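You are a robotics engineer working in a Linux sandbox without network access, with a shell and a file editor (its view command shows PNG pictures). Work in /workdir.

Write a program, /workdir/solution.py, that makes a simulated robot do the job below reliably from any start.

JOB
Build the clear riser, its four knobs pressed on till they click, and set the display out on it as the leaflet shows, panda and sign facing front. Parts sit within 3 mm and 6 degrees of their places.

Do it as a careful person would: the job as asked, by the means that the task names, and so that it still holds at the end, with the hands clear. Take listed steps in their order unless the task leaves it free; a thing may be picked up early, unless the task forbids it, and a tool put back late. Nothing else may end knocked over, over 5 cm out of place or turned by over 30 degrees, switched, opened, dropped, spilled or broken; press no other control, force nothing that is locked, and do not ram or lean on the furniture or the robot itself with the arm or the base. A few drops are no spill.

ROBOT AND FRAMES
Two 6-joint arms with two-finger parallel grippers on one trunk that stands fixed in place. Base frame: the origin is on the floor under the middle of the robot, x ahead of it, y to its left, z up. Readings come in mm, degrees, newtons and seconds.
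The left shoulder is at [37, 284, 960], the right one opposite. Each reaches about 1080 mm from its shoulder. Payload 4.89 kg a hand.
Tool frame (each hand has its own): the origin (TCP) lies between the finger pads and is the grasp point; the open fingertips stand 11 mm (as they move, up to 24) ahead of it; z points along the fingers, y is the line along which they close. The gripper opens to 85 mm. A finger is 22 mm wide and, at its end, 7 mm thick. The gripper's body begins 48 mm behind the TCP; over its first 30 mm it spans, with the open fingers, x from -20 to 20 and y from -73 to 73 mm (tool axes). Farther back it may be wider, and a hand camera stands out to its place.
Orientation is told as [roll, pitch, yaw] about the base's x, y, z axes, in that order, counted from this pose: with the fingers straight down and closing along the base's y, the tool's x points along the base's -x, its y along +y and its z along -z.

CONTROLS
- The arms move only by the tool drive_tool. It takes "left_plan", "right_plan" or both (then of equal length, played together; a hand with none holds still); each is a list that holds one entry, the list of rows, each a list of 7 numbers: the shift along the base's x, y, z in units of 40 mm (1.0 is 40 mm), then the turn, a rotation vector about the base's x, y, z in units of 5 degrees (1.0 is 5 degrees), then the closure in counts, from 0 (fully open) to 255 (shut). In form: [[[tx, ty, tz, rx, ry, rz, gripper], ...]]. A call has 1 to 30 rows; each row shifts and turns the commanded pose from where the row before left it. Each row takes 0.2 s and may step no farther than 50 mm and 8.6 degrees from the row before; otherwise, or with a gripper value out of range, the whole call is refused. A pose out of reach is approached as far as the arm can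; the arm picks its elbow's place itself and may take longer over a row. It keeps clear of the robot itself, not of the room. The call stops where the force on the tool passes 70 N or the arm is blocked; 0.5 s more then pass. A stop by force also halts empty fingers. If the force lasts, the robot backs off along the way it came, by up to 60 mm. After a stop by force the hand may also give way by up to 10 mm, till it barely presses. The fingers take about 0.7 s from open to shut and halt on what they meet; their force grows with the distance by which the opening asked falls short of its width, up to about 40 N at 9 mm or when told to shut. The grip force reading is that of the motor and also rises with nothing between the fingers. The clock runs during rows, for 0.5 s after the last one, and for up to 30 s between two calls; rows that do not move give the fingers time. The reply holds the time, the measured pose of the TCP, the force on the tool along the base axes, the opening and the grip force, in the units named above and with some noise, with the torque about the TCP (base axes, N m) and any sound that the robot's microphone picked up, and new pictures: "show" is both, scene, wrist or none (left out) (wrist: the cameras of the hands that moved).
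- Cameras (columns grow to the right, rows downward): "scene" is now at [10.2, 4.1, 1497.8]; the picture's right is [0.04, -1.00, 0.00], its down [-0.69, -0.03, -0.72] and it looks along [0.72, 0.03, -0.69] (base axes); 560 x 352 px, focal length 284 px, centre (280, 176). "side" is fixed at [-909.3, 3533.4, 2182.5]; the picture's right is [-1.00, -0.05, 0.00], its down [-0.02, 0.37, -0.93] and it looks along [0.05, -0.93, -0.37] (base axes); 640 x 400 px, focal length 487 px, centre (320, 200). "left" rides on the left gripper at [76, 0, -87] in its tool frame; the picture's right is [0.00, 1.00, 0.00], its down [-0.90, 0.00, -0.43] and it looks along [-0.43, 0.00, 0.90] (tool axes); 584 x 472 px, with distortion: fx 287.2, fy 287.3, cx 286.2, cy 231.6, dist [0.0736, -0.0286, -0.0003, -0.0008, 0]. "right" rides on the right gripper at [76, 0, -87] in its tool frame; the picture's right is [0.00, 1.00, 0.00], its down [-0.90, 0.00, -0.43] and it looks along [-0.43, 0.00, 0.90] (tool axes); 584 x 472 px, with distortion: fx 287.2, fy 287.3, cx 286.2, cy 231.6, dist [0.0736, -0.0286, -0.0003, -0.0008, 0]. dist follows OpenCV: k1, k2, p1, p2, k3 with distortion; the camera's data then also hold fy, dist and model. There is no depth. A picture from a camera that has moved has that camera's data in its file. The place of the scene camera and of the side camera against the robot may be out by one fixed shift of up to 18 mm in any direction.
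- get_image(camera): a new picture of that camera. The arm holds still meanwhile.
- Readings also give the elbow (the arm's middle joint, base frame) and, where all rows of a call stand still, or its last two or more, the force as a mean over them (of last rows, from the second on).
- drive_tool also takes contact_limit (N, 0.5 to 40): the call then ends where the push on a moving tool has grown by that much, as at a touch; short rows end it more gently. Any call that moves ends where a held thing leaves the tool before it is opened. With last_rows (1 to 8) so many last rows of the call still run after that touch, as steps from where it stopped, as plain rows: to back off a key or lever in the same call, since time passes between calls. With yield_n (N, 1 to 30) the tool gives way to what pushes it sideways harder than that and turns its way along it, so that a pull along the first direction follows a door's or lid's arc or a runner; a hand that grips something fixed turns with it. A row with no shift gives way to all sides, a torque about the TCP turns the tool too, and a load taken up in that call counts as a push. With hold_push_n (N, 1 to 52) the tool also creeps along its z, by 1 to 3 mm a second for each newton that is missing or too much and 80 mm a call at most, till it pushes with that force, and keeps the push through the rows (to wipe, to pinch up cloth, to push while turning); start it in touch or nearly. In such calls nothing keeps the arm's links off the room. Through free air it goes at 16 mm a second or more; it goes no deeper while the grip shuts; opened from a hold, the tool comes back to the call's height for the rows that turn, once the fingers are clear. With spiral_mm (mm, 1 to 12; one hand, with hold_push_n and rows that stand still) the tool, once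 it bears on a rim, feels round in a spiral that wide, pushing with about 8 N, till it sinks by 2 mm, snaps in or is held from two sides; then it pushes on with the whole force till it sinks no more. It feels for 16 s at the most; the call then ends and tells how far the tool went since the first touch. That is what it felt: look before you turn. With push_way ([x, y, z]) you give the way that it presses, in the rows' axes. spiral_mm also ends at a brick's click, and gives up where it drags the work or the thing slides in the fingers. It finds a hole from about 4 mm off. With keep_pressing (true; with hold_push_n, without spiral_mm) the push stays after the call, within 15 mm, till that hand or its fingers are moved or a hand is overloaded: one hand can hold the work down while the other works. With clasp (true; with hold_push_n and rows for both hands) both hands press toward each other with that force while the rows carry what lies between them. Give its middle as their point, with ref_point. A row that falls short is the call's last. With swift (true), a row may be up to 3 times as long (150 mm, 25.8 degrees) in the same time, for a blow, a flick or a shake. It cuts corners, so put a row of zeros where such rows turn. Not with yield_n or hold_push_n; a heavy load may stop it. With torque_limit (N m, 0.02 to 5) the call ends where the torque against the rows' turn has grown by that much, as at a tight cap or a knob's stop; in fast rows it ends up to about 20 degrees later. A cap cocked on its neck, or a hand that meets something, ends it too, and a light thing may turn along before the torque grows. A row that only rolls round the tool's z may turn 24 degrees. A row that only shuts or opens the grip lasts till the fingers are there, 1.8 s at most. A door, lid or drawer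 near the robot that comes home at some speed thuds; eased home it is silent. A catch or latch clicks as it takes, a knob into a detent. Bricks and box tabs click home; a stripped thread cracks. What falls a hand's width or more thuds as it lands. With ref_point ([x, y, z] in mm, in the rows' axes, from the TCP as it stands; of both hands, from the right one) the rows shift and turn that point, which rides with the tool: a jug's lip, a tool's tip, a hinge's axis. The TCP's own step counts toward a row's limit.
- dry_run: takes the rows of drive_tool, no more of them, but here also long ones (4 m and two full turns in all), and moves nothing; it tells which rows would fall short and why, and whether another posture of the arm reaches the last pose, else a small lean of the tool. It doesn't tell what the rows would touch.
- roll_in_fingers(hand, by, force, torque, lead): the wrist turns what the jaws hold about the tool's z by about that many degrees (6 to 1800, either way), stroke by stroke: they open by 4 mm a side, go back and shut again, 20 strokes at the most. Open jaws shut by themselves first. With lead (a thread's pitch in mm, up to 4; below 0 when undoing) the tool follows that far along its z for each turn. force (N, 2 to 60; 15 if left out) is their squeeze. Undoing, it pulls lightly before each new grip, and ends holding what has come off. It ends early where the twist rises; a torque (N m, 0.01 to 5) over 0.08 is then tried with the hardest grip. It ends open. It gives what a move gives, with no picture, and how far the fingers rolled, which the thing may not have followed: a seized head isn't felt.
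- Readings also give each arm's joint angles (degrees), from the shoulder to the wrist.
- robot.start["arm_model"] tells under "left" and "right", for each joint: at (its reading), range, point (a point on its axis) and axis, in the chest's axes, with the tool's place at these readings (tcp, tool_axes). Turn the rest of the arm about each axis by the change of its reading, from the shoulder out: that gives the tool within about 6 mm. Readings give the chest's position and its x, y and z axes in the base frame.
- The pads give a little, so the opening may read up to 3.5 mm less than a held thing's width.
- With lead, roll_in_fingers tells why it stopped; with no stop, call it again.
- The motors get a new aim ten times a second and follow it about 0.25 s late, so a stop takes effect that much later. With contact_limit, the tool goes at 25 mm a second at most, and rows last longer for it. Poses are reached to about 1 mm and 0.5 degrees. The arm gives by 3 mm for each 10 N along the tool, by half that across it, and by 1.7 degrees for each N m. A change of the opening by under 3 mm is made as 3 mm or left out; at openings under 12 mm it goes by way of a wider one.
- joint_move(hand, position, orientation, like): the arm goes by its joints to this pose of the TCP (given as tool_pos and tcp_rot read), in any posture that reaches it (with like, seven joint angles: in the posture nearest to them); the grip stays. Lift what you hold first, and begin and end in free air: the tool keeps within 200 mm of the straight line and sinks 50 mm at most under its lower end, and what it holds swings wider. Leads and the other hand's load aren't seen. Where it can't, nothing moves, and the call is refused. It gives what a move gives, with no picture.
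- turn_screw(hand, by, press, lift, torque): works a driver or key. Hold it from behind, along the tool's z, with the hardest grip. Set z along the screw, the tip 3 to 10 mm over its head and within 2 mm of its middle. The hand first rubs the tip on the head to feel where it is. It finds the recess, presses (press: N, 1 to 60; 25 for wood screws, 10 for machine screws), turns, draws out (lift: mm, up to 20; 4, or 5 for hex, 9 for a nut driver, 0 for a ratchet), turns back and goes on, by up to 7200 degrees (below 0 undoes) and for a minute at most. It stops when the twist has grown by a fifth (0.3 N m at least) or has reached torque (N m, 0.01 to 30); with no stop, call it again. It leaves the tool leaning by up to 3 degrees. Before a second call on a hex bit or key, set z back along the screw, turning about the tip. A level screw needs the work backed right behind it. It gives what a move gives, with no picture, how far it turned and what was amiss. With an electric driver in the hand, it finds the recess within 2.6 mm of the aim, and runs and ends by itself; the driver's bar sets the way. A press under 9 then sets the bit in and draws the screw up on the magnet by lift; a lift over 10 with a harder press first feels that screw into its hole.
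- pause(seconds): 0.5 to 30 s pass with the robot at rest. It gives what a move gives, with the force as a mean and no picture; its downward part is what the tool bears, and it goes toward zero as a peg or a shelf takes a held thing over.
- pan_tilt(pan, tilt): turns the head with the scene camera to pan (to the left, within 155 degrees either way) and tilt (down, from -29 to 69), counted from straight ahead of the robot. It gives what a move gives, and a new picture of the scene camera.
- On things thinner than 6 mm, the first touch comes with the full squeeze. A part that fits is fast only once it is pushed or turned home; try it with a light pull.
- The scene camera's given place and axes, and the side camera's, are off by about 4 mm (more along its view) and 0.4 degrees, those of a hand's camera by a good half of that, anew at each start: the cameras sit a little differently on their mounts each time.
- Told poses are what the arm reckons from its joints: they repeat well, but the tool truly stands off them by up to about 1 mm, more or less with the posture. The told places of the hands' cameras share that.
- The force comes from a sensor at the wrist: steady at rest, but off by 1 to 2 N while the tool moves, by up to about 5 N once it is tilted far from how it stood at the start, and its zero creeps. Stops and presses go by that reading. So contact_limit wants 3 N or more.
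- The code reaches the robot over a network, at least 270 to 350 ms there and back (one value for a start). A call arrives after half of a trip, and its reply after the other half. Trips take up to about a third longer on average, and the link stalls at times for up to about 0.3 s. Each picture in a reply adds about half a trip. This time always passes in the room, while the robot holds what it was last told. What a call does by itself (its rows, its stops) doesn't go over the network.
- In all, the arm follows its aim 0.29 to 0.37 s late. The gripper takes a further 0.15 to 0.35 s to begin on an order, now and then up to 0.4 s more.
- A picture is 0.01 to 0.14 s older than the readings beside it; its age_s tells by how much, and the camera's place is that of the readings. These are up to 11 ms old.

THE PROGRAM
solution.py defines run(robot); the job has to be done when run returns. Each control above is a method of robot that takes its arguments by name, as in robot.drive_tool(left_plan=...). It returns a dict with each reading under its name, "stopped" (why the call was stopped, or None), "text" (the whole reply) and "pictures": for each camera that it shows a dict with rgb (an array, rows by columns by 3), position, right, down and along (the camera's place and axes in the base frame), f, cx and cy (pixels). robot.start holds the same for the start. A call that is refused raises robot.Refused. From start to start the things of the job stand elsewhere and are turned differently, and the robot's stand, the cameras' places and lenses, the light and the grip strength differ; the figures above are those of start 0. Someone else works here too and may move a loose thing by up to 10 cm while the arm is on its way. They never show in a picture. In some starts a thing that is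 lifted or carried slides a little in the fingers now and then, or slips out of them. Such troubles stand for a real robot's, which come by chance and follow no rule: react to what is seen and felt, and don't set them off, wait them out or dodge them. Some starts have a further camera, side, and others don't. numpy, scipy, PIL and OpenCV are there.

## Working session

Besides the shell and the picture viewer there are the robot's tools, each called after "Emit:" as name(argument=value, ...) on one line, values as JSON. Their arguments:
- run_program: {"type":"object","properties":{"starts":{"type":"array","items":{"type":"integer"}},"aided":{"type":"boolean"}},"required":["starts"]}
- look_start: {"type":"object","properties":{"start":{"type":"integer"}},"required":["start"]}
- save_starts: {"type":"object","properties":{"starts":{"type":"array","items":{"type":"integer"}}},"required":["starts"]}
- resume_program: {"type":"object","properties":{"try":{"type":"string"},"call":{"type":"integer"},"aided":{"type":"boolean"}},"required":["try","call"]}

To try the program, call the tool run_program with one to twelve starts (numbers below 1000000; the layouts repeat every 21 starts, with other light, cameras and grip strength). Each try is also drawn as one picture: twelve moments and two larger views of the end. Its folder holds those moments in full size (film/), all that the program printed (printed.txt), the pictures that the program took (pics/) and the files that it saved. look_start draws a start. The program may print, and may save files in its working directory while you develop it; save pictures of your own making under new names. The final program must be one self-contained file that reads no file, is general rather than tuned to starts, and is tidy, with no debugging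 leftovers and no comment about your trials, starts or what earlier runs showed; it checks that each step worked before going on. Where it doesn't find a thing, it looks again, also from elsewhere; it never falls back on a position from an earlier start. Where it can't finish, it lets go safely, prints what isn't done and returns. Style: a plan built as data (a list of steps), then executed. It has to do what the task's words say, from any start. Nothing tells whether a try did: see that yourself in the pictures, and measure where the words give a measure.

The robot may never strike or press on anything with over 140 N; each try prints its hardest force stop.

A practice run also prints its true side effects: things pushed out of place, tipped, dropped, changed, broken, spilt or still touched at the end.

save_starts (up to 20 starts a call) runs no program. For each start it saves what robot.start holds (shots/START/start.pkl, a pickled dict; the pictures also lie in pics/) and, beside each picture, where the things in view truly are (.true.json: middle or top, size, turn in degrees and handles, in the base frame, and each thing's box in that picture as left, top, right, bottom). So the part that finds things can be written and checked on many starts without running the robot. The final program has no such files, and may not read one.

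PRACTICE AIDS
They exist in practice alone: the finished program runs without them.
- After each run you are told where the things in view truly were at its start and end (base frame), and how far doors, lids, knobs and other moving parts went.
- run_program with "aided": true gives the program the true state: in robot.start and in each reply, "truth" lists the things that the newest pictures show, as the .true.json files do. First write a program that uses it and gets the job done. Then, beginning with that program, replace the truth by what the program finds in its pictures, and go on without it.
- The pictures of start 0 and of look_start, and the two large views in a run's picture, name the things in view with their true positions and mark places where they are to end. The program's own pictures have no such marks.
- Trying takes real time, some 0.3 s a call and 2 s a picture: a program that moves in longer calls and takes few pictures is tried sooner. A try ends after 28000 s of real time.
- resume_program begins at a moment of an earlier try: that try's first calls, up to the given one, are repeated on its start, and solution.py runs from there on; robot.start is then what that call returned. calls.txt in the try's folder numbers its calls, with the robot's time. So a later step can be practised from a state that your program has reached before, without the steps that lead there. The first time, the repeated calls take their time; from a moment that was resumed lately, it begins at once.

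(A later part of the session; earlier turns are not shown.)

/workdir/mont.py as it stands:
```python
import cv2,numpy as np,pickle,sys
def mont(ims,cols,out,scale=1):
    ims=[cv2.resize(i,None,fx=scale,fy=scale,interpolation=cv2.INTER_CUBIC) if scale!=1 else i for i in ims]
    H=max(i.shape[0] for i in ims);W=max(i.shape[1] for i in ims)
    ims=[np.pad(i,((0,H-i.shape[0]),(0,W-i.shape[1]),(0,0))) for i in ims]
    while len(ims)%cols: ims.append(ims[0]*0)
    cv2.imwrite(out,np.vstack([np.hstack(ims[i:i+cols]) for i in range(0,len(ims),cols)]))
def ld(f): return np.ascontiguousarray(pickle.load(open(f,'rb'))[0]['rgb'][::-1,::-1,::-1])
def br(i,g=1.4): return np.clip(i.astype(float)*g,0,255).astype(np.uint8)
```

View /workdir/v/a.png

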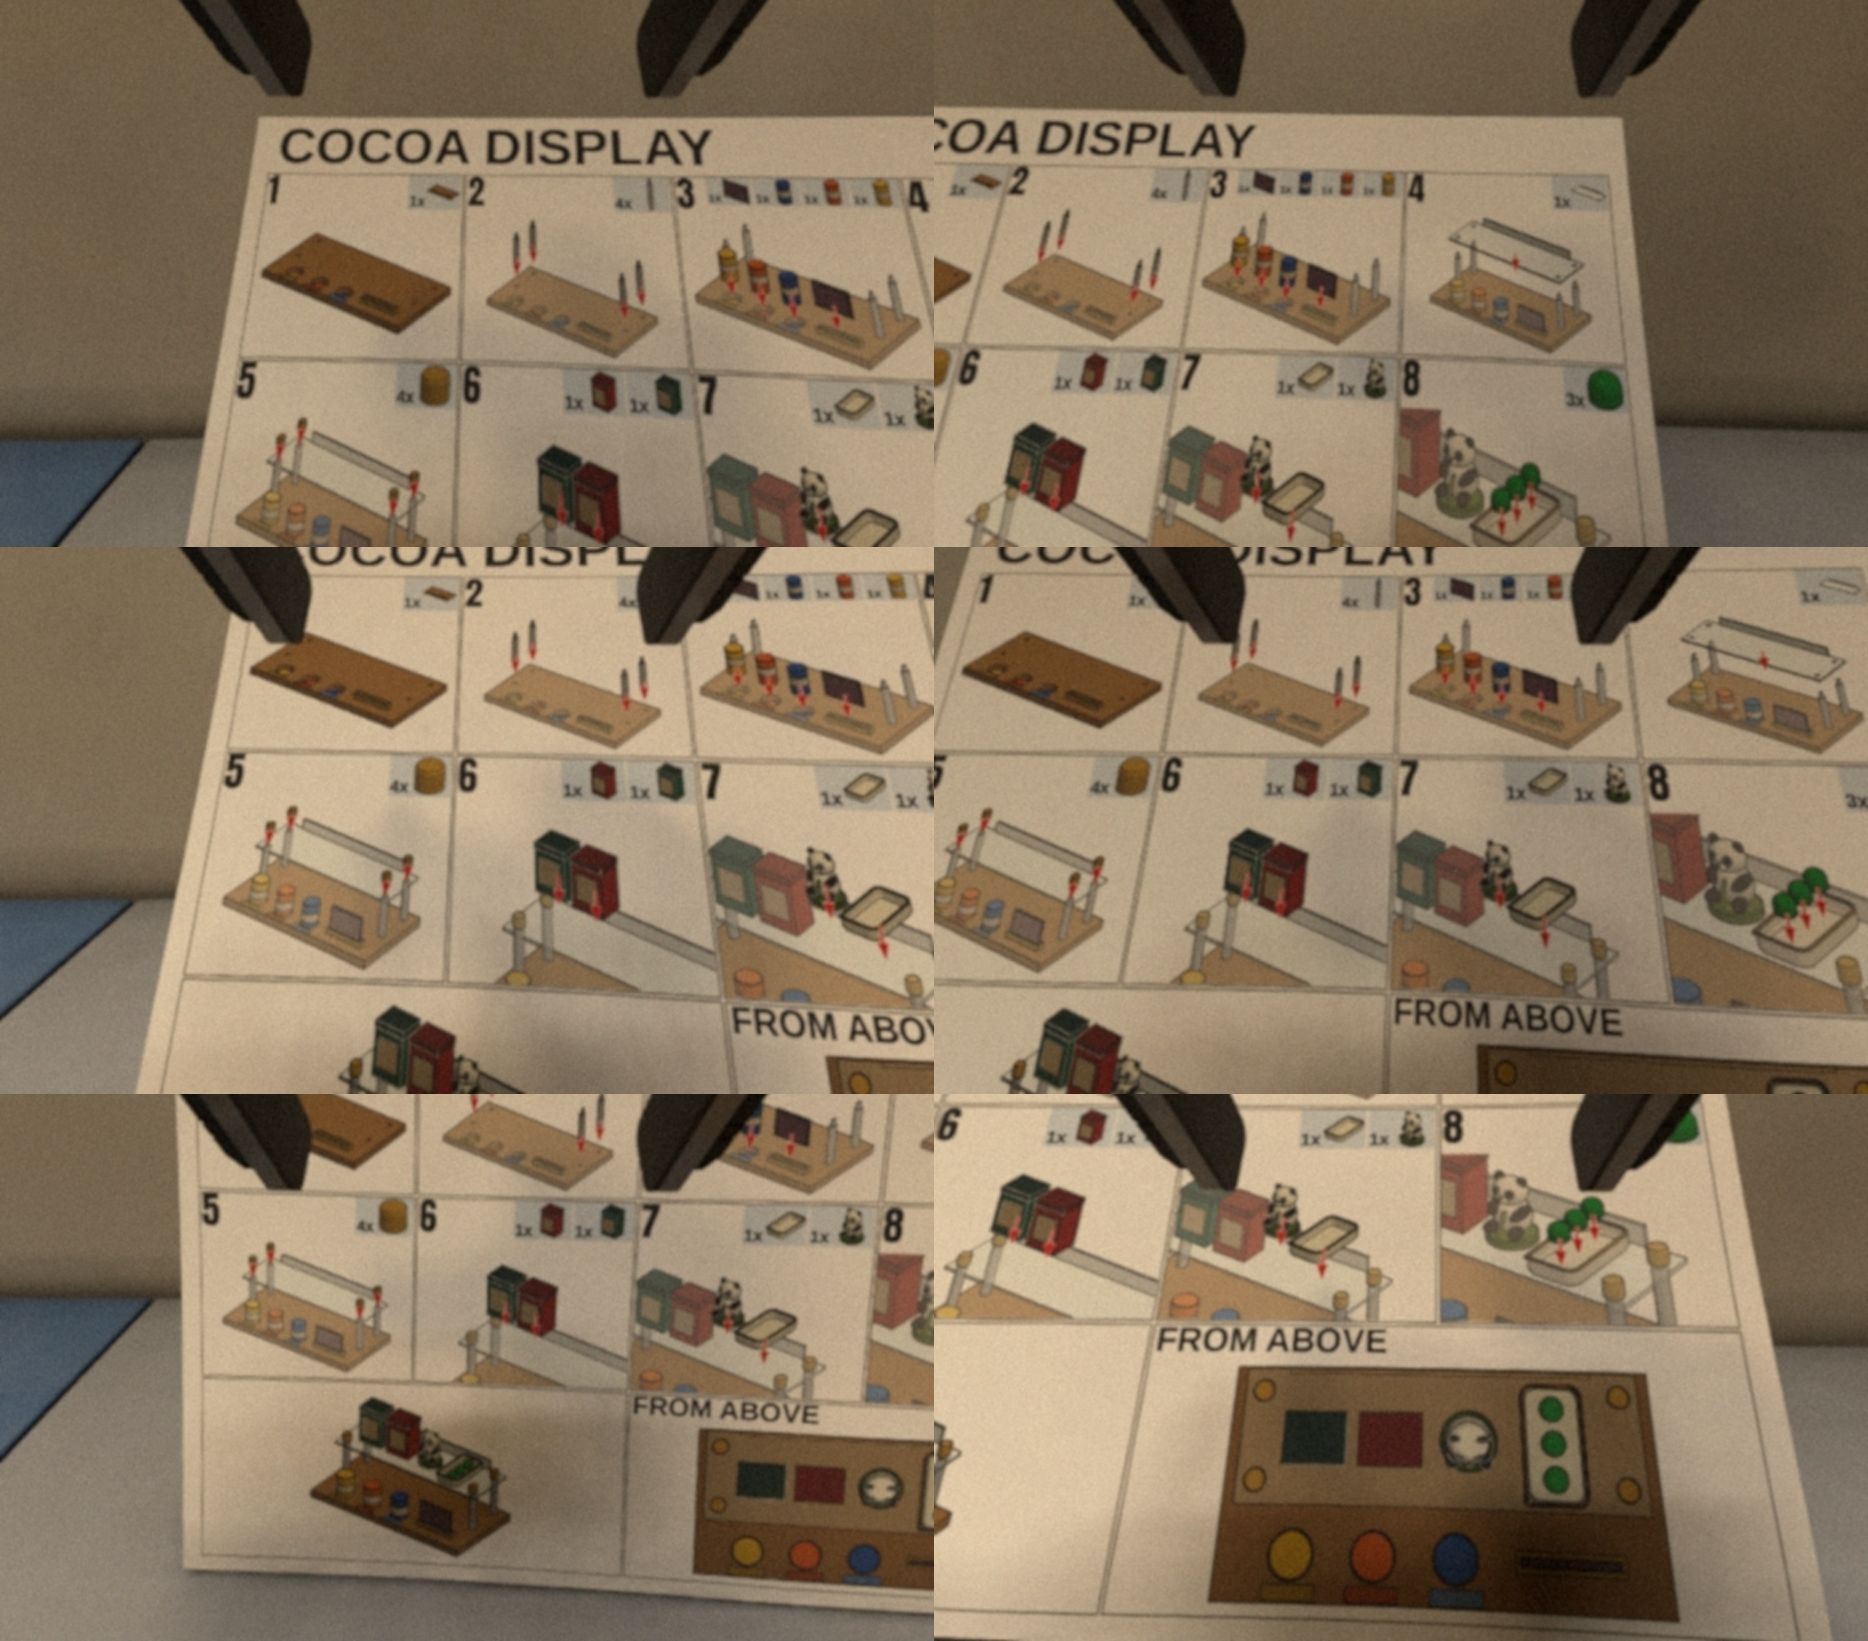

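View /workdir/v/b.png

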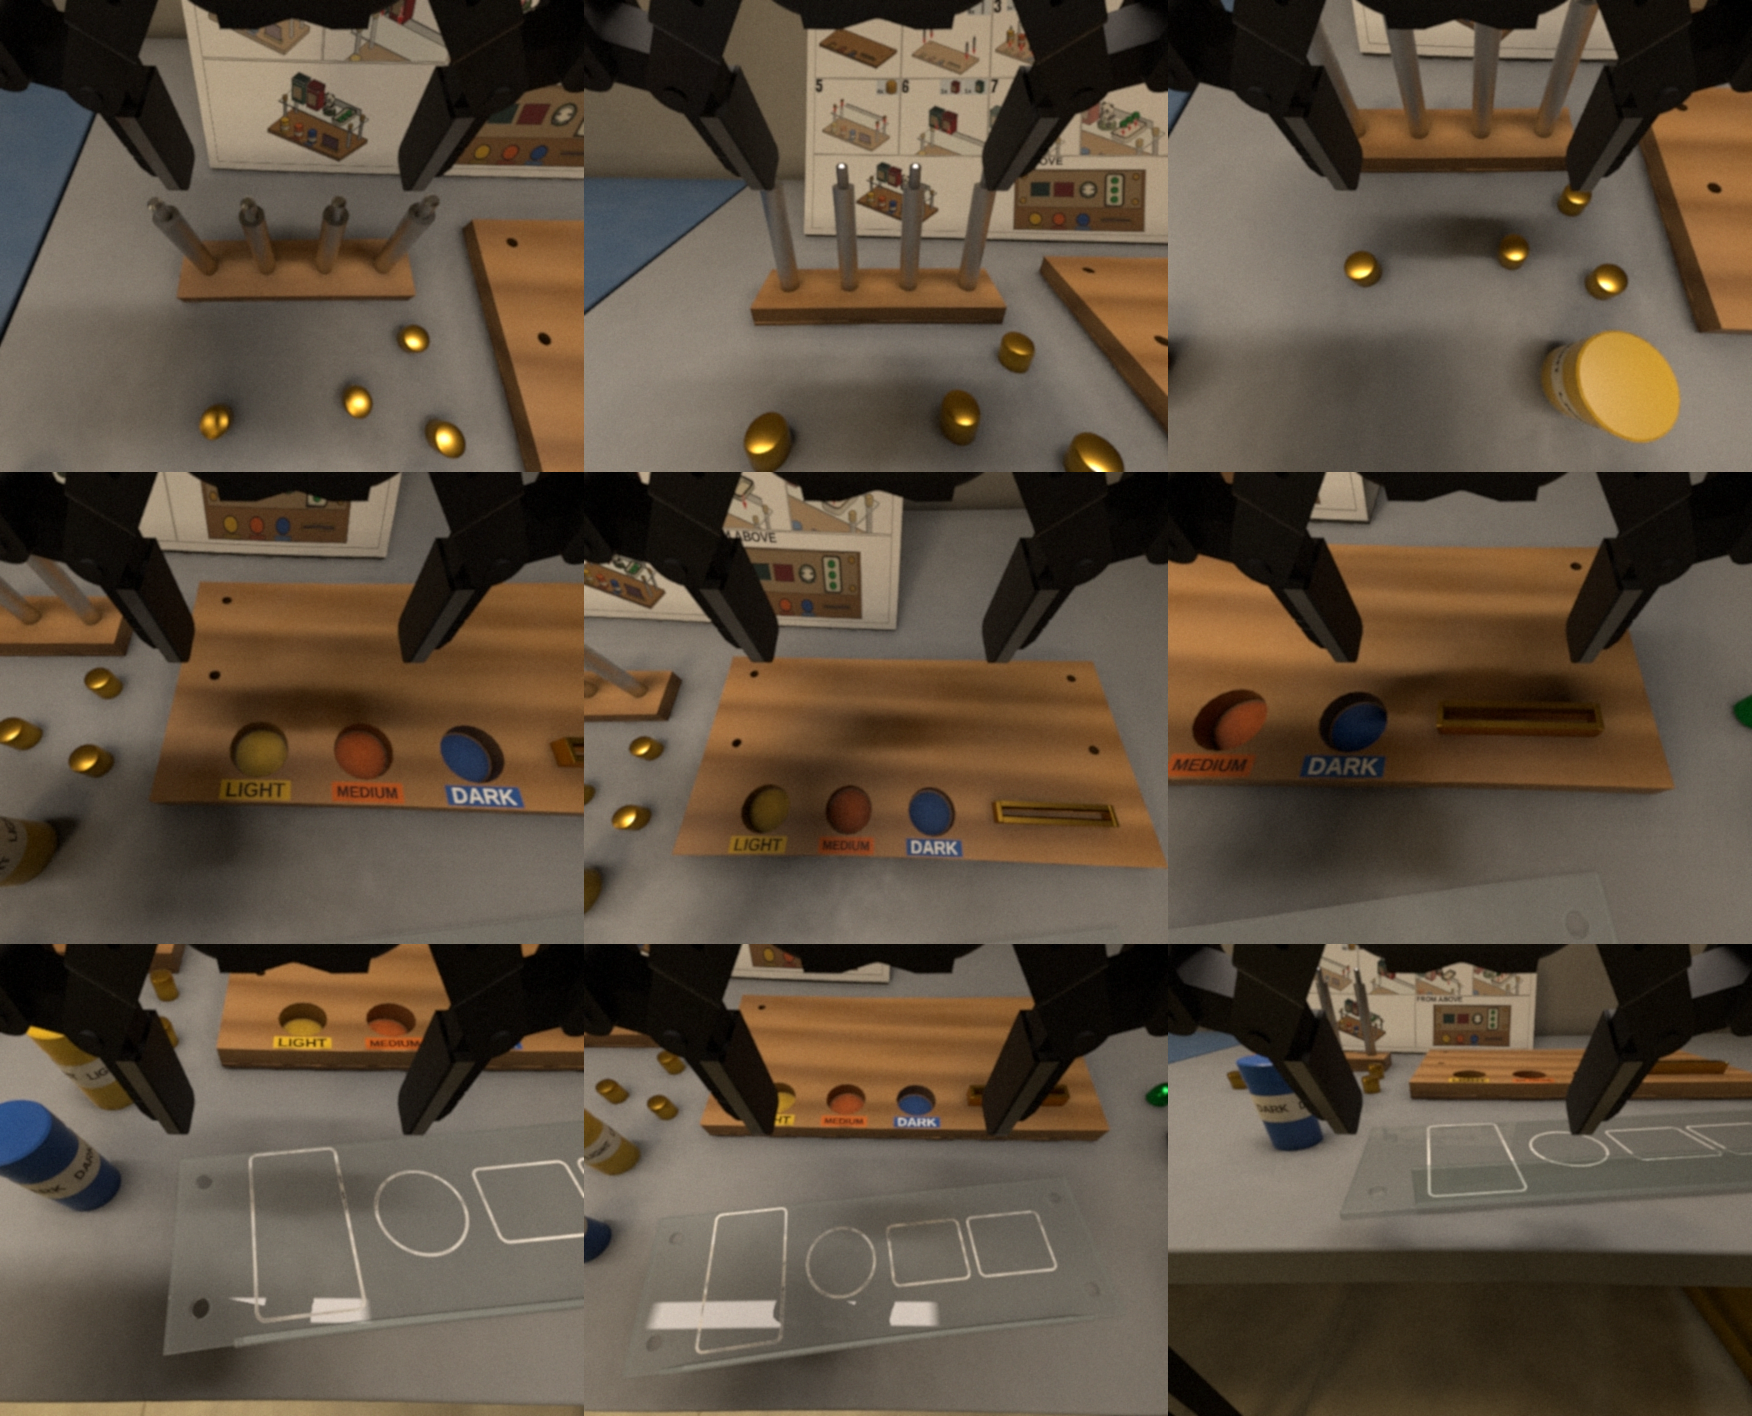

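View /workdir/v/c.png

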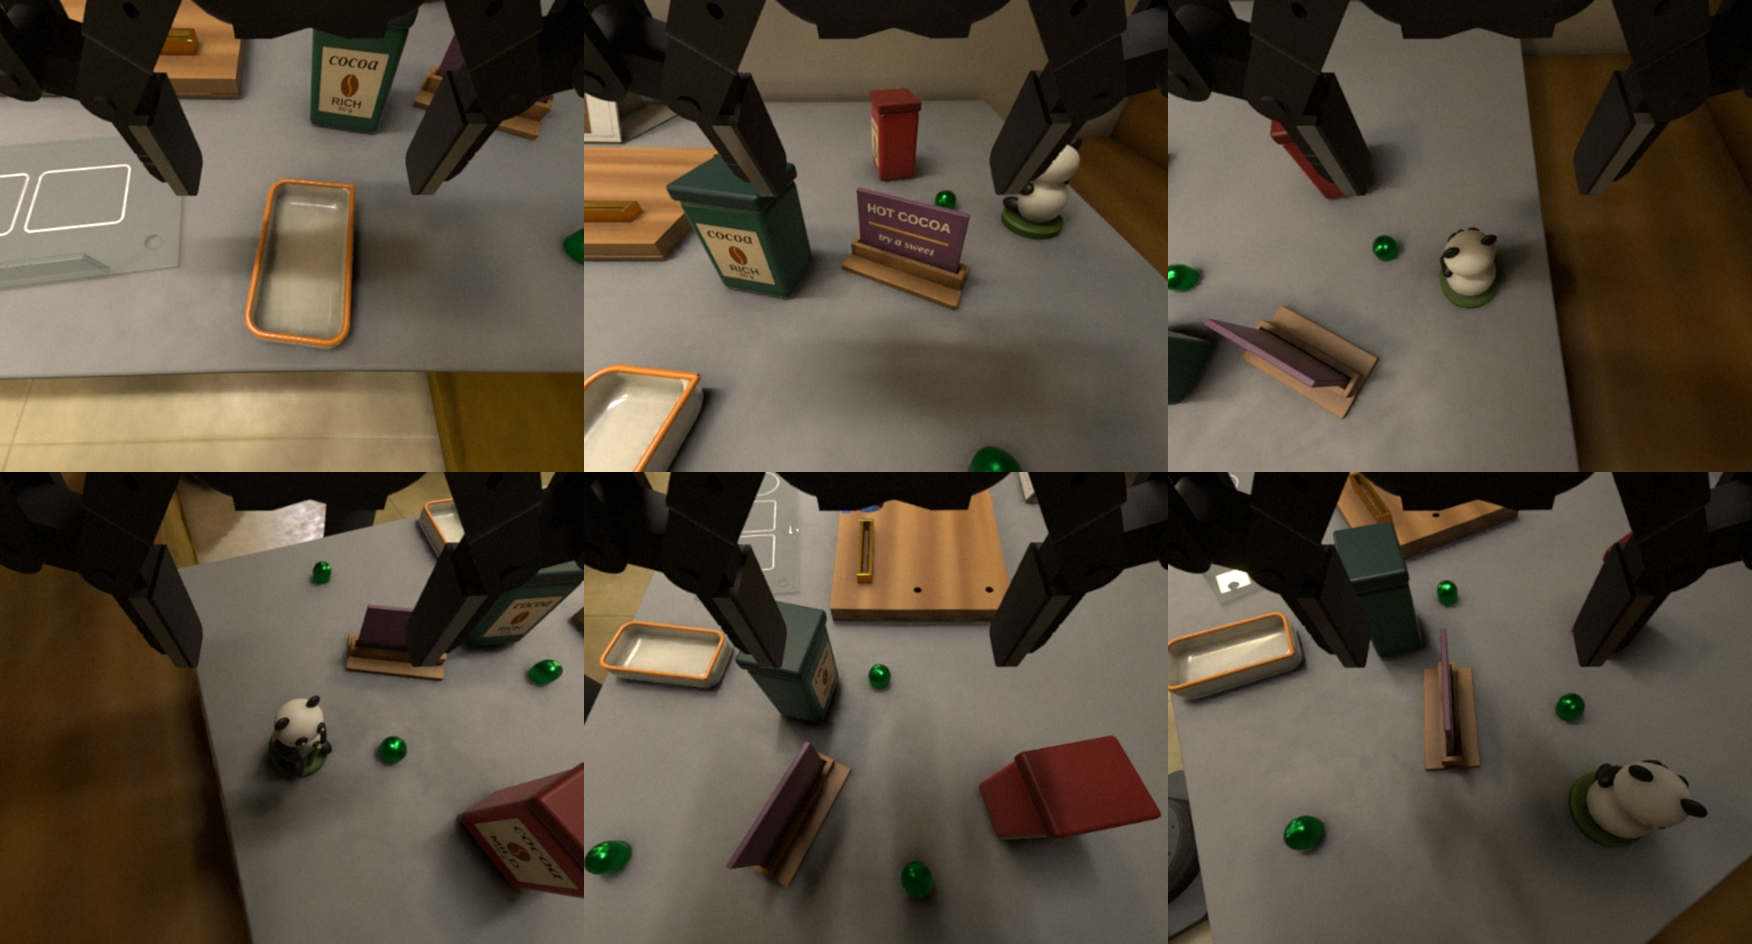

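```bash
cd /workdir; python -c "
import pickle,glob,json,numpy as np
al={}
for f in sorted(glob.glob('runs/003_start0/*.pkl')):
    p,t,r=pickle.load(open(f,'rb'))
    for x in t: al[(x['name'],tuple(x['centre']))]=x
for k in sorted(al):
    if k[0] not in ('riser post','foil truffle','roast sample tin','small cocoa tub'): print(al[k])
S={}
for s in range(20):
    seen={}
    for f in glob.glob(f'shots/{s}/pics/*.true.json'):
        for t in json.load(open(f))['things']: seen[(t['name'],tuple(t['centre']))]=t
    d=pickle.load(open(f'shots/{s}/start.pkl','rb'))
    g=lambda n:[(int(t['centre'][0]),int(t['centre'][1]),int(t['yaw'])) for k,t in seen.items() if k[0]==n]
    print(s,'pl',g('riser plinth'),'dk',g('clear riser deck'),'post',sorted(g('riser post'),key=lambda a:a[1])[::3],'sign',g('cocoa sign'),'lf',g('display leaflet'),'L',np.round(d['left_tool_pos']),d['left_tcp_rot'],'R',np.round(d['right_tool_pos']),'ch',d['chest position'][2],list(d['pictures']).count('side'))
    for k,t in seen.items(): S.setdefault(k[0],[]).append(t['centre']+t['size']+t['foot_top_z'])
for n,a in S.items():
    a=np.array(a);print(n,len(a),a.min(0),a.max(0))
"
```

```text
{'name': 'clear riser deck', 'centre': [688.0, 64.0, 755.0], 'size': [360.0, 115.0, 30.0], 'yaw': 97.0, 'tilt': 0, 'foot_top_z': [740.0, 770.0]}
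{'name': 'cocoa sign', 'centre': [791.0, -346.0, 776.0], 'size': [80.0, 4.0, 60.0], 'yaw': -116.0, 'tilt': 0, 'foot_top_z': [746.0, 806.0]}
{'name': 'oblong sweet dish', 'centre': [653.0, -201.0, 750.0], 'size': [56.0, 102.0, 20.0], 'yaw': 82.0, 'tilt': 0, 'foot_top_z': [740.0, 760.0]}
{'name': 'panda ornament', 'centre': [854.0, -469.0, 780.0], 'size': [52.0, 52.0, 80.0], 'yaw': 110.0, 'tilt': 0, 'foot_top_z': [740.0, 820.0]}
{'name': 'riser plinth', 'centre': [903.0, 40.0, 756.0], 'size': [380.0, 190.0, 32.0], 'yaw': -91.0, 'tilt': 0, 'foot_top_z': [740.0, 772.0]}
0 pl [(903, 40, -91)] dk [(688, 64, 97)] post [(958, 310, -89), (956, 454, -89)] sign [] lf [] L [ 644.  185. 1028.] [0.0, 0.0, 0.0] R [ 556. -215. 1074.] ch 960.2 1
1 pl [(876, 27, -90)] dk [(689, 26, -93)] post [(938, 331, -90), (939, 475, -90)] sign [] lf [] L [ 593.  200. 1076.] [0.0, 0.0, 0.0] R [ 608. -269. 1087.] ch 959.9 1
2 pl [(886, -51, -95)] dk [(684, -63, -95)] post [(933, 187, -86), (924, 331, -86)] sign [] lf [] L [ 544.  138. 1083.] [0.0, -0.1, 0.0] R [ 685. -343. 1010.] ch 960.1 1
3 pl [(879, -37, -87)] dk [(690, -37, -90)] post [(926, 242, -84), (910, 385, -84)] sign [] lf [] L [ 608.  256. 1020.] [0.0, 0.0, 0.0] R [ 576. -324. 1041.] ch 959.9 1
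4 pl [(884, 151, -85)] dk [(683, 71, -92)] post [(952, 400, -88), (947, 544, -88)] sign [(661, -201, -115)] lf [] L [384. 633. 990.] [0.0, 0.0, 0.0] R [ 710. -328. 1025.] ch 960.2 1
5 pl [(873, -53, -88)] dk [(685, -33, -89)] post [(917, 203, -94), (926, 346, -94)] sign [] lf [] L [409. 578. 993.] [0.0, 0.0, 0.0] R [ 546. -371. 1070.] ch 959.9 1
6 pl [(885, -33, -87)] dk [(672, -51, -89)] post [(934, 214, -88), (930, 358, -88)] sign [] lf [] L [ 543.  138. 1034.] [0.0, 0.0, 0.0] R [ 611. -330. 1079.] ch 960.0 1
7 pl [(865, -21, -91)] dk [(678, 46, -94)] post [(909, 307, -87), (902, 451, -87)] sign [] lf [] L [693. 308. 991.] [0.0, 0.0, -0.1] R [ 575. -303. 1085.] ch 959.9 1
8 pl [(863, 41, -91)] dk [(679, 57, -89)] post [(929, 325, -107), (970, 463, -107)] sign [] lf [] L [593. 288. 983.] [0.0, -0.1, 0.0] R [ 644. -286. 1000.] ch 960.0 1
9 pl [(868, 160, -88)] dk [(679, 146, -93)] post [(930, 399, -90), (930, 543, -90)] sign [] lf [] L [ 636.  274. 1084.] [0.0, 0.0, 0.0] R [ 666. -203. 1036.] ch 959.9 1
10 pl [(879, -82, -88)] dk [(679, -59, -94)] post [(926, 198, -90), (926, 342, -90)] sign [] lf [] L [ 554.   83. 1023.] [0.0, 0.0, 0.0] R [ 549. -339. 1085.] ch 960.0 1
11 pl [(902, 46, -84)] dk [(683, 17, -91)] post [(931, 317, -107), (972, 455, -107)] sign [(713, -366, -81)] lf [] L [ 633.  256. 1014.] [0.0, 0.0, 0.0] R [ 547. -288. 1016.] ch 959.8 1
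12 pl [(899, 6, -84)] dk [(684, 4, -86)] post [(912, 320, -117), (978, 448, -117)] sign [] lf [] L [ 624.  278. 1037.] [0.0, 0.0, 0.0] R [ 629. -241. 1034.] ch 959.8 1
13 pl [(1009, -108, -170)] dk [(690, 36, -90)] post [(911, 231, -102), (941, 372, -102)] sign [] lf [] L [ 552.  221. 1069.] [0.0, 0.0, -0.1] R [ 679. -393. 1086.] ch 960.0 1
14 pl [(864, 37, -89)] dk [(682, 41, -94)] post [(950, 346, -87), (942, 489, -87)] sign [] lf [] L [616. 228. 985.] [0.0, 0.0, 0.0] R [ 515. -220. 1085.] ch 960.1 1
15 pl [(875, 36, -90)] dk [(687, 76, -85)] post [(977, 340, -76), (942, 480, -76)] sign [] lf [] L [ 524.  198. 1072.] [0.0, 0.0, 0.0] R [ 527. -190. 1032.] ch 960.0 1
16 pl [(998, -78, 3)] dk [(682, 28, -90)] post [(909, 347, -101), (937, 489, -101)] sign [] lf [] L [ 654.  165. 1052.] [0.1, 0.0, -0.1] R [ 531. -271.  989.] ch 960.0 1
17 pl [(867, 47, -90)] dk [(677, 39, -91)] post [(929, 305, -107), (972, 442, -107)] sign [] lf [] L [ 515.  221. 1087.] [0.0, 0.0, 0.0] R [ 693. -262.  996.] ch 960.2 1
18 pl [(1011, 111, 0)] dk [(733, 150, -88)] post [(936, 368, -84), (922, 511, -84)] sign [] lf [] L [ 640.  300. 1054.] [0.0, 0.0, 0.0] R [ 560. -228.  985.] ch 960.1 1
19 pl [(881, 56, -83)] dk [(686, 14, -89)] post [(973, 323, -68), (920, 457, -68)] sign [] lf [] L [ 531.  181. 1073.] [0.0, 0.0, -0.1] R [ 652. -381. 1059.] ch 959.9 1
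riser plinth 20 [ 863. -108.  756.  380.  190.   32.  740.  772.] [1011.  160.  756.  380.  190.   32.  740.  772.]
riser post 80 [902. 187. 801.  15.  15. 113. 745. 858.] [978. 544. 801.  15.  15. 113. 745. 858.]
clear riser deck 20 [672. -63. 755. 360. 115.  30. 740. 770.] [733. 150. 755. 360. 115.  30. 740. 770.]
small cocoa tub 40 [ 650. -525.  784.   58.   46.   88.  740.  828.] [1133.   -4.  784.   58.   46.   88.  740.  828.]
panda ornament 20 [ 641. -522.  780.   52.   52.   80.  740.  820.] [ 995. -174.  780.   52.   52.   80.  740.  820.]
oblong sweet dish 20 [ 653. -425.  750.   56.  102.   20.  740.  760.] [1058. -119.  750.   56.  102.   20.  740.  760.]
foil truffle 58 [ 601. -568.  750.   22.   22.   20.  740.  759.] [1087. -108.  750.   22.   22.   20.  740.  759.]
roast sample tin 60 [636. 120. 771.  37.  37.  62. 740. 802.] [1004.  662.  771.   37.   37.   62.  740.  802.]
cocoa sign 2 [ 661. -366.  776.   80.    4.   60.  746.  806.] [ 713. -201.  776.   80.    4.   60.  746.  806.]
```

```bash
cd /workdir; cat > ortho.py <<'E'
import pickle,numpy as np,cv2
def proj(p,X):
    d=X-p['position']; x=d@p['right'];y=d@p['down'];z=d@p['along']
    x=x/z;y=y/z
    if 'dist' in p:
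        k1,k2,p1,p2,k3=p['dist']; r=x*x+y*y; g=1+r*(k1+r*(k2+r*k3))
        x,y=x*g+2*p1*x*y+p2*(r+2*x*x),y*g+p1*(r+2*y*y)+2*p2*x*y
    return np.stack([x*p['f']+p['cx'],y*p.get('fy',p['f'])+p['cy']],-1)
def ortho(p,z,x0,x1,y0,y1,res):
    xs=np.arange(x1,x0,-res);ys=np.arange(y1,y0,-res)
    X=np.stack(list(np.meshgrid(xs,ys,indexing='ij'))+[np.full((len(xs),len(ys)),z)],-1)
    uv=proj(p,X).astype(np.float32)
    return cv2.remap(p['rgb'],uv[...,0],uv[...,1],cv2.INTER_CUBIC)
E
python -c "
from ortho import *
from mont import *
ims=[]
for s in range(20):
    d=pickle.load(open(f'shots/{s}/start.pkl','rb'))
    i=np.ascontiguousarray(ortho(d['pictures']['scene'],755,500,1300,-700,800,2.4)[...,::-1])
    cv2.putText(i,str(s),(5,20),0,.7,(0,255,255),2);ims.append(br(i,1.2))
mont(ims[6:],3,'v/a.png')
"
```

```text
(no output)
```

View /workdir/v/a.png

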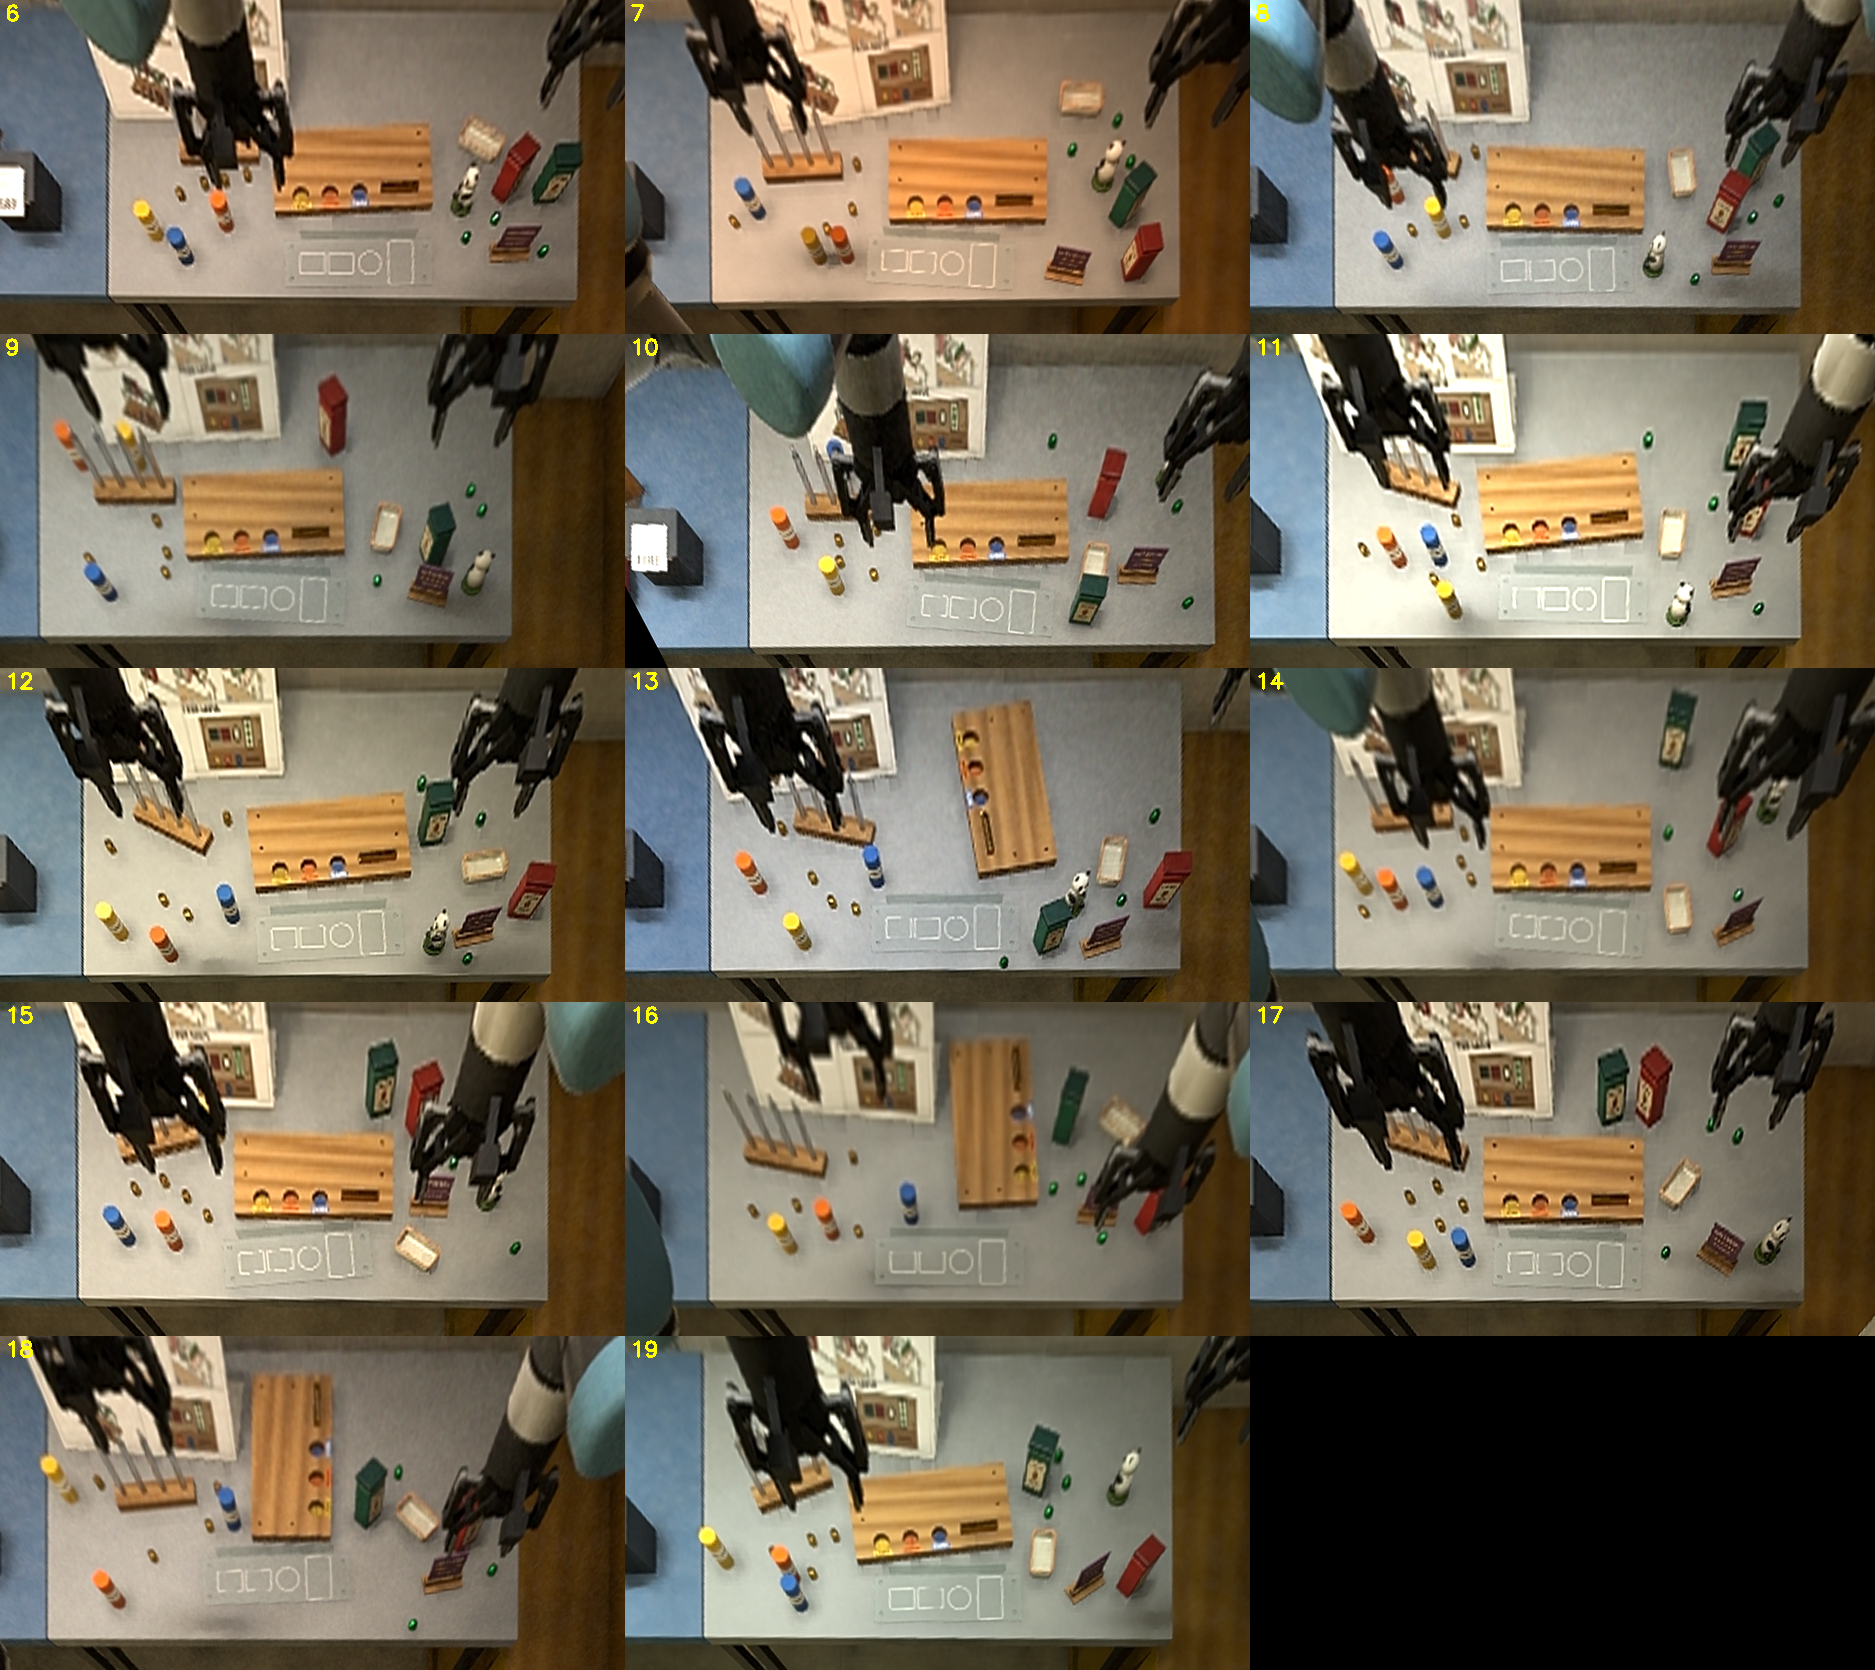

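```bash
cd /workdir; cat > kin.py <<'E'
import numpy as np,pickle
from scipy.spatial.transform import Rotation as Rot
def fk(m,q):
    R=np.eye(3);t=np.zeros(3)
    for a,p,ax,v in zip(m['at'],m['point'],m['axis'],q):
        r=Rot.from_rotvec(np.array(ax)*np.radians(v-a)).as_matrix();p=np.array(p)
        t=t+R@(p-r@p);R=R@r
    return R@np.array(m['tcp'])+t+[0,0,960],R@np.array(m['tool_axes']).T
E
python -c "
from kin import *
import glob,json
d=pickle.load(open('shots/0/start.pkl','rb'))
for h in ('left','right'):
    m=d['arm_model'][h]
    for q in ([0,0,0,0,0,0,0],[0,90,0,0,0,0,0],[0,90,0,0,90,90,0],[0,90,0,0,90,90,30],[0,90,0,0,135,90,0],[0,0,0,90,90,90,0],[0,0,0,90,90,60,0]):
        p,R=fk(m,q);print(h,q,p.round(1),R.T.round(2).tolist())
print(fk(d['arm_model']['left'],[11.1, 63.0, 0.0, 46.7, 149.3, 97.0, 8.6]))
for s in range(20):
    seen={}
    for f in glob.glob(f'shots/{s}/pics/*.true.json'):
        for t in json.load(open(f))['things']: seen[(t['name'],tuple(t['centre']))]=t
    o=[]
    for k,t in seen.items():
        c=t['centre'];r=min(np.hypot(c[0]-60,c[1]-420),np.hypot(c[0]-60,c[1]+420))
        if r>930 and 'riser' not in k[0]: o.append((k[0].split()[-1],int(c[0]),int(c[1]),int(t['yaw']),int(r)))
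    print(s,o)
"
```

```text
left [0, 0, 0, 0, 0, 0, 0] [ 160.1   44.  1777.1] [[-1.0, -0.0, 0.0], [-0.0, -0.0, -1.0], [0.0, -1.0, 0.0]]
left [0, 90, 0, 0, 0, 0, 0] [877.   44.1 859.8] [[0.0, -0.0, 1.0], [-1.0, -0.0, 0.0], [0.0, -1.0, -0.0]]
left [0, 90, 0, 0, 90, 90, 0] [976.9 286.  717.8] [[-1.0, -0.0, 0.0], [-0.0, 1.0, -0.0], [-0.0, -0.0, -1.0]]
left [0, 90, 0, 0, 90, 90, 30] [976.9 286.  717.8] [[-0.87, -0.5, 0.0], [-0.5, 0.87, -0.0], [-0.0, -0.0, -1.0]]
left [0, 90, 0, 0, 135, 90, 0] [1118.8  286.   859.4] [[-0.71, -0.0, -0.71], [-0.0, 1.0, -0.0], [0.71, -0.0, -0.71]]
left [0, 0, 0, 90, 90, 90, 0] [ 552.   286.  1142.9] [[-1.0, -0.0, 0.0], [-0.0, 1.0, -0.0], [-0.0, -0.0, -1.0]]
left [0, 0, 0, 90, 90, 60, 0] [ 552.   165.  1175.4] [[-1.0, -0.0, 0.0], [-0.0, 0.87, -0.5], [-0.0, -0.5, -0.87]]
right [0, 0, 0, 0, 0, 0, 0] [ 160.  -44. 1777.] [[-1.0, -0.0, -0.0], [-0.0, -0.0, 1.0], [-0.0, 1.0, 0.0]]
right [0, 90, 0, 0, 0, 0, 0] [877.  -43.9 860. ] [[-0.0, -0.0, 1.0], [1.0, -0.0, 0.0], [0.0, 1.0, 0.0]]
right [0, 90, 0, 0, 90, 90, 0] [ 977.  -286.   717.9] [[-1.0, -0.0, -0.0], [-0.0, 1.0, 0.0], [0.0, 0.0, -1.0]]
right [0, 90, 0, 0, 90, 90, 30] [ 977.  -286.   717.9] [[-0.87, 0.5, -0.0], [0.5, 0.87, 0.0], [0.0, 0.0, -1.0]]
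right [0, 90, 0, 0, 135, 90, 0] [1118.9 -286.   859.6] [[-0.71, -0.0, -0.71], [-0.0, 1.0, -0.0], [0.71, 0.0, -0.71]]
right [0, 0, 0, 90, 90, 90, 0] [ 552. -286. 1143.] [[-1.0, -0.0, -0.0], [-0.0, 1.0, 0.0], [0.0, 0.0, -1.0]]
right [0, 0, 0, 90, 90, 60, 0] [ 552.  -165.  1175.5] [[-1.0, -0.0, -0.0], [-0.0, 0.87, 0.5], [0.0, 0.5, -0.87]]
(array([999.44913568, 129.20556094, 899.27283665]), array([[-7.64799526e-01,  4.82782313e-04,  6.44268259e-01],
       [-1.24047903e-03,  9.99996827e-01, -2.22190451e-03],
       [-6.44267216e-01, -2.49847693e-03, -7.64796393e-01]]))
0 []
1 [('truffle', 983, -298, -39, 931)]
2 [('tub', 1133, -289, 85, 1080), ('dish', 1026, -314, 87, 971)]
3 [('tub', 1060, -173, 88, 1030), ('truffle', 1017, -425, 54, 957), ('tin', 995, 249, 15, 950)]
4 []
5 [('truffle', 1023, -213, 121, 984), ('tin', 1003, 240, -119, 960)]
6 []
7 [('dish', 1058, -297, 175, 1005), ('truffle', 1013, -386, -180, 953)]
8 []
9 [('tub', 1050, -4, -148, 1073), ('tin', 1003, 465, -16, 944), ('tin', 1004, 602, -48, 961)]
10 [('ornament', 995, -522, 15, 940), ('truffle', 1087, -240, -71, 1042), ('tin', 1002, 276, -15, 952)]
11 [('tub', 1014, -379, 84, 954)]
12 [('truffle', 1047, -221, 85, 1006)]
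13 []
14 [('tub', 1092, -207, 73, 1053), ('truffle', 1039, -336, 180, 982)]
15 [('tub', 1053, -121, -71, 1037), ('tub', 1010, -218, -65, 971), ('tin', 985, 269, 3, 937)]
16 [('tub', 990, -247, -21, 945), ('dish', 1001, -384, 140, 941)]
17 [('tub', 1036, -65, -69, 1038), ('tub', 1039, -158, -139, 1013), ('truffle', 1008, -310, -138, 954)]
18 [('truffle', 984, -146, -117, 963)]
19 [('truffle', 1028, -257, 113, 981)]
```

```bash
cd /workdir; python -c "
from ortho import *
from mont import *
ims=[]
for z in (758,764):
  o=[]
  for n in ('p3','p4','p5','p7'):
    p=pickle.load(open(f'runs/003_start0/{n}.pkl','rb'))[0]
    o.append(cv2.cvtColor(ortho(p,z,790,1010,-170,250,.5),cv2.COLOR_RGB2GRAY))
  ims.append(br(np.dstack([o[0],o[1],o[3]]),1.6))
p=pickle.load(open(f'runs/003_start0/p4.pkl','rb'))[0]
ims.append(br(ortho(p,760,790,1010,-170,250,.5)[...,::-1]))
mont(ims,2,'v/a.png')
"
```

```text
(no output)
```

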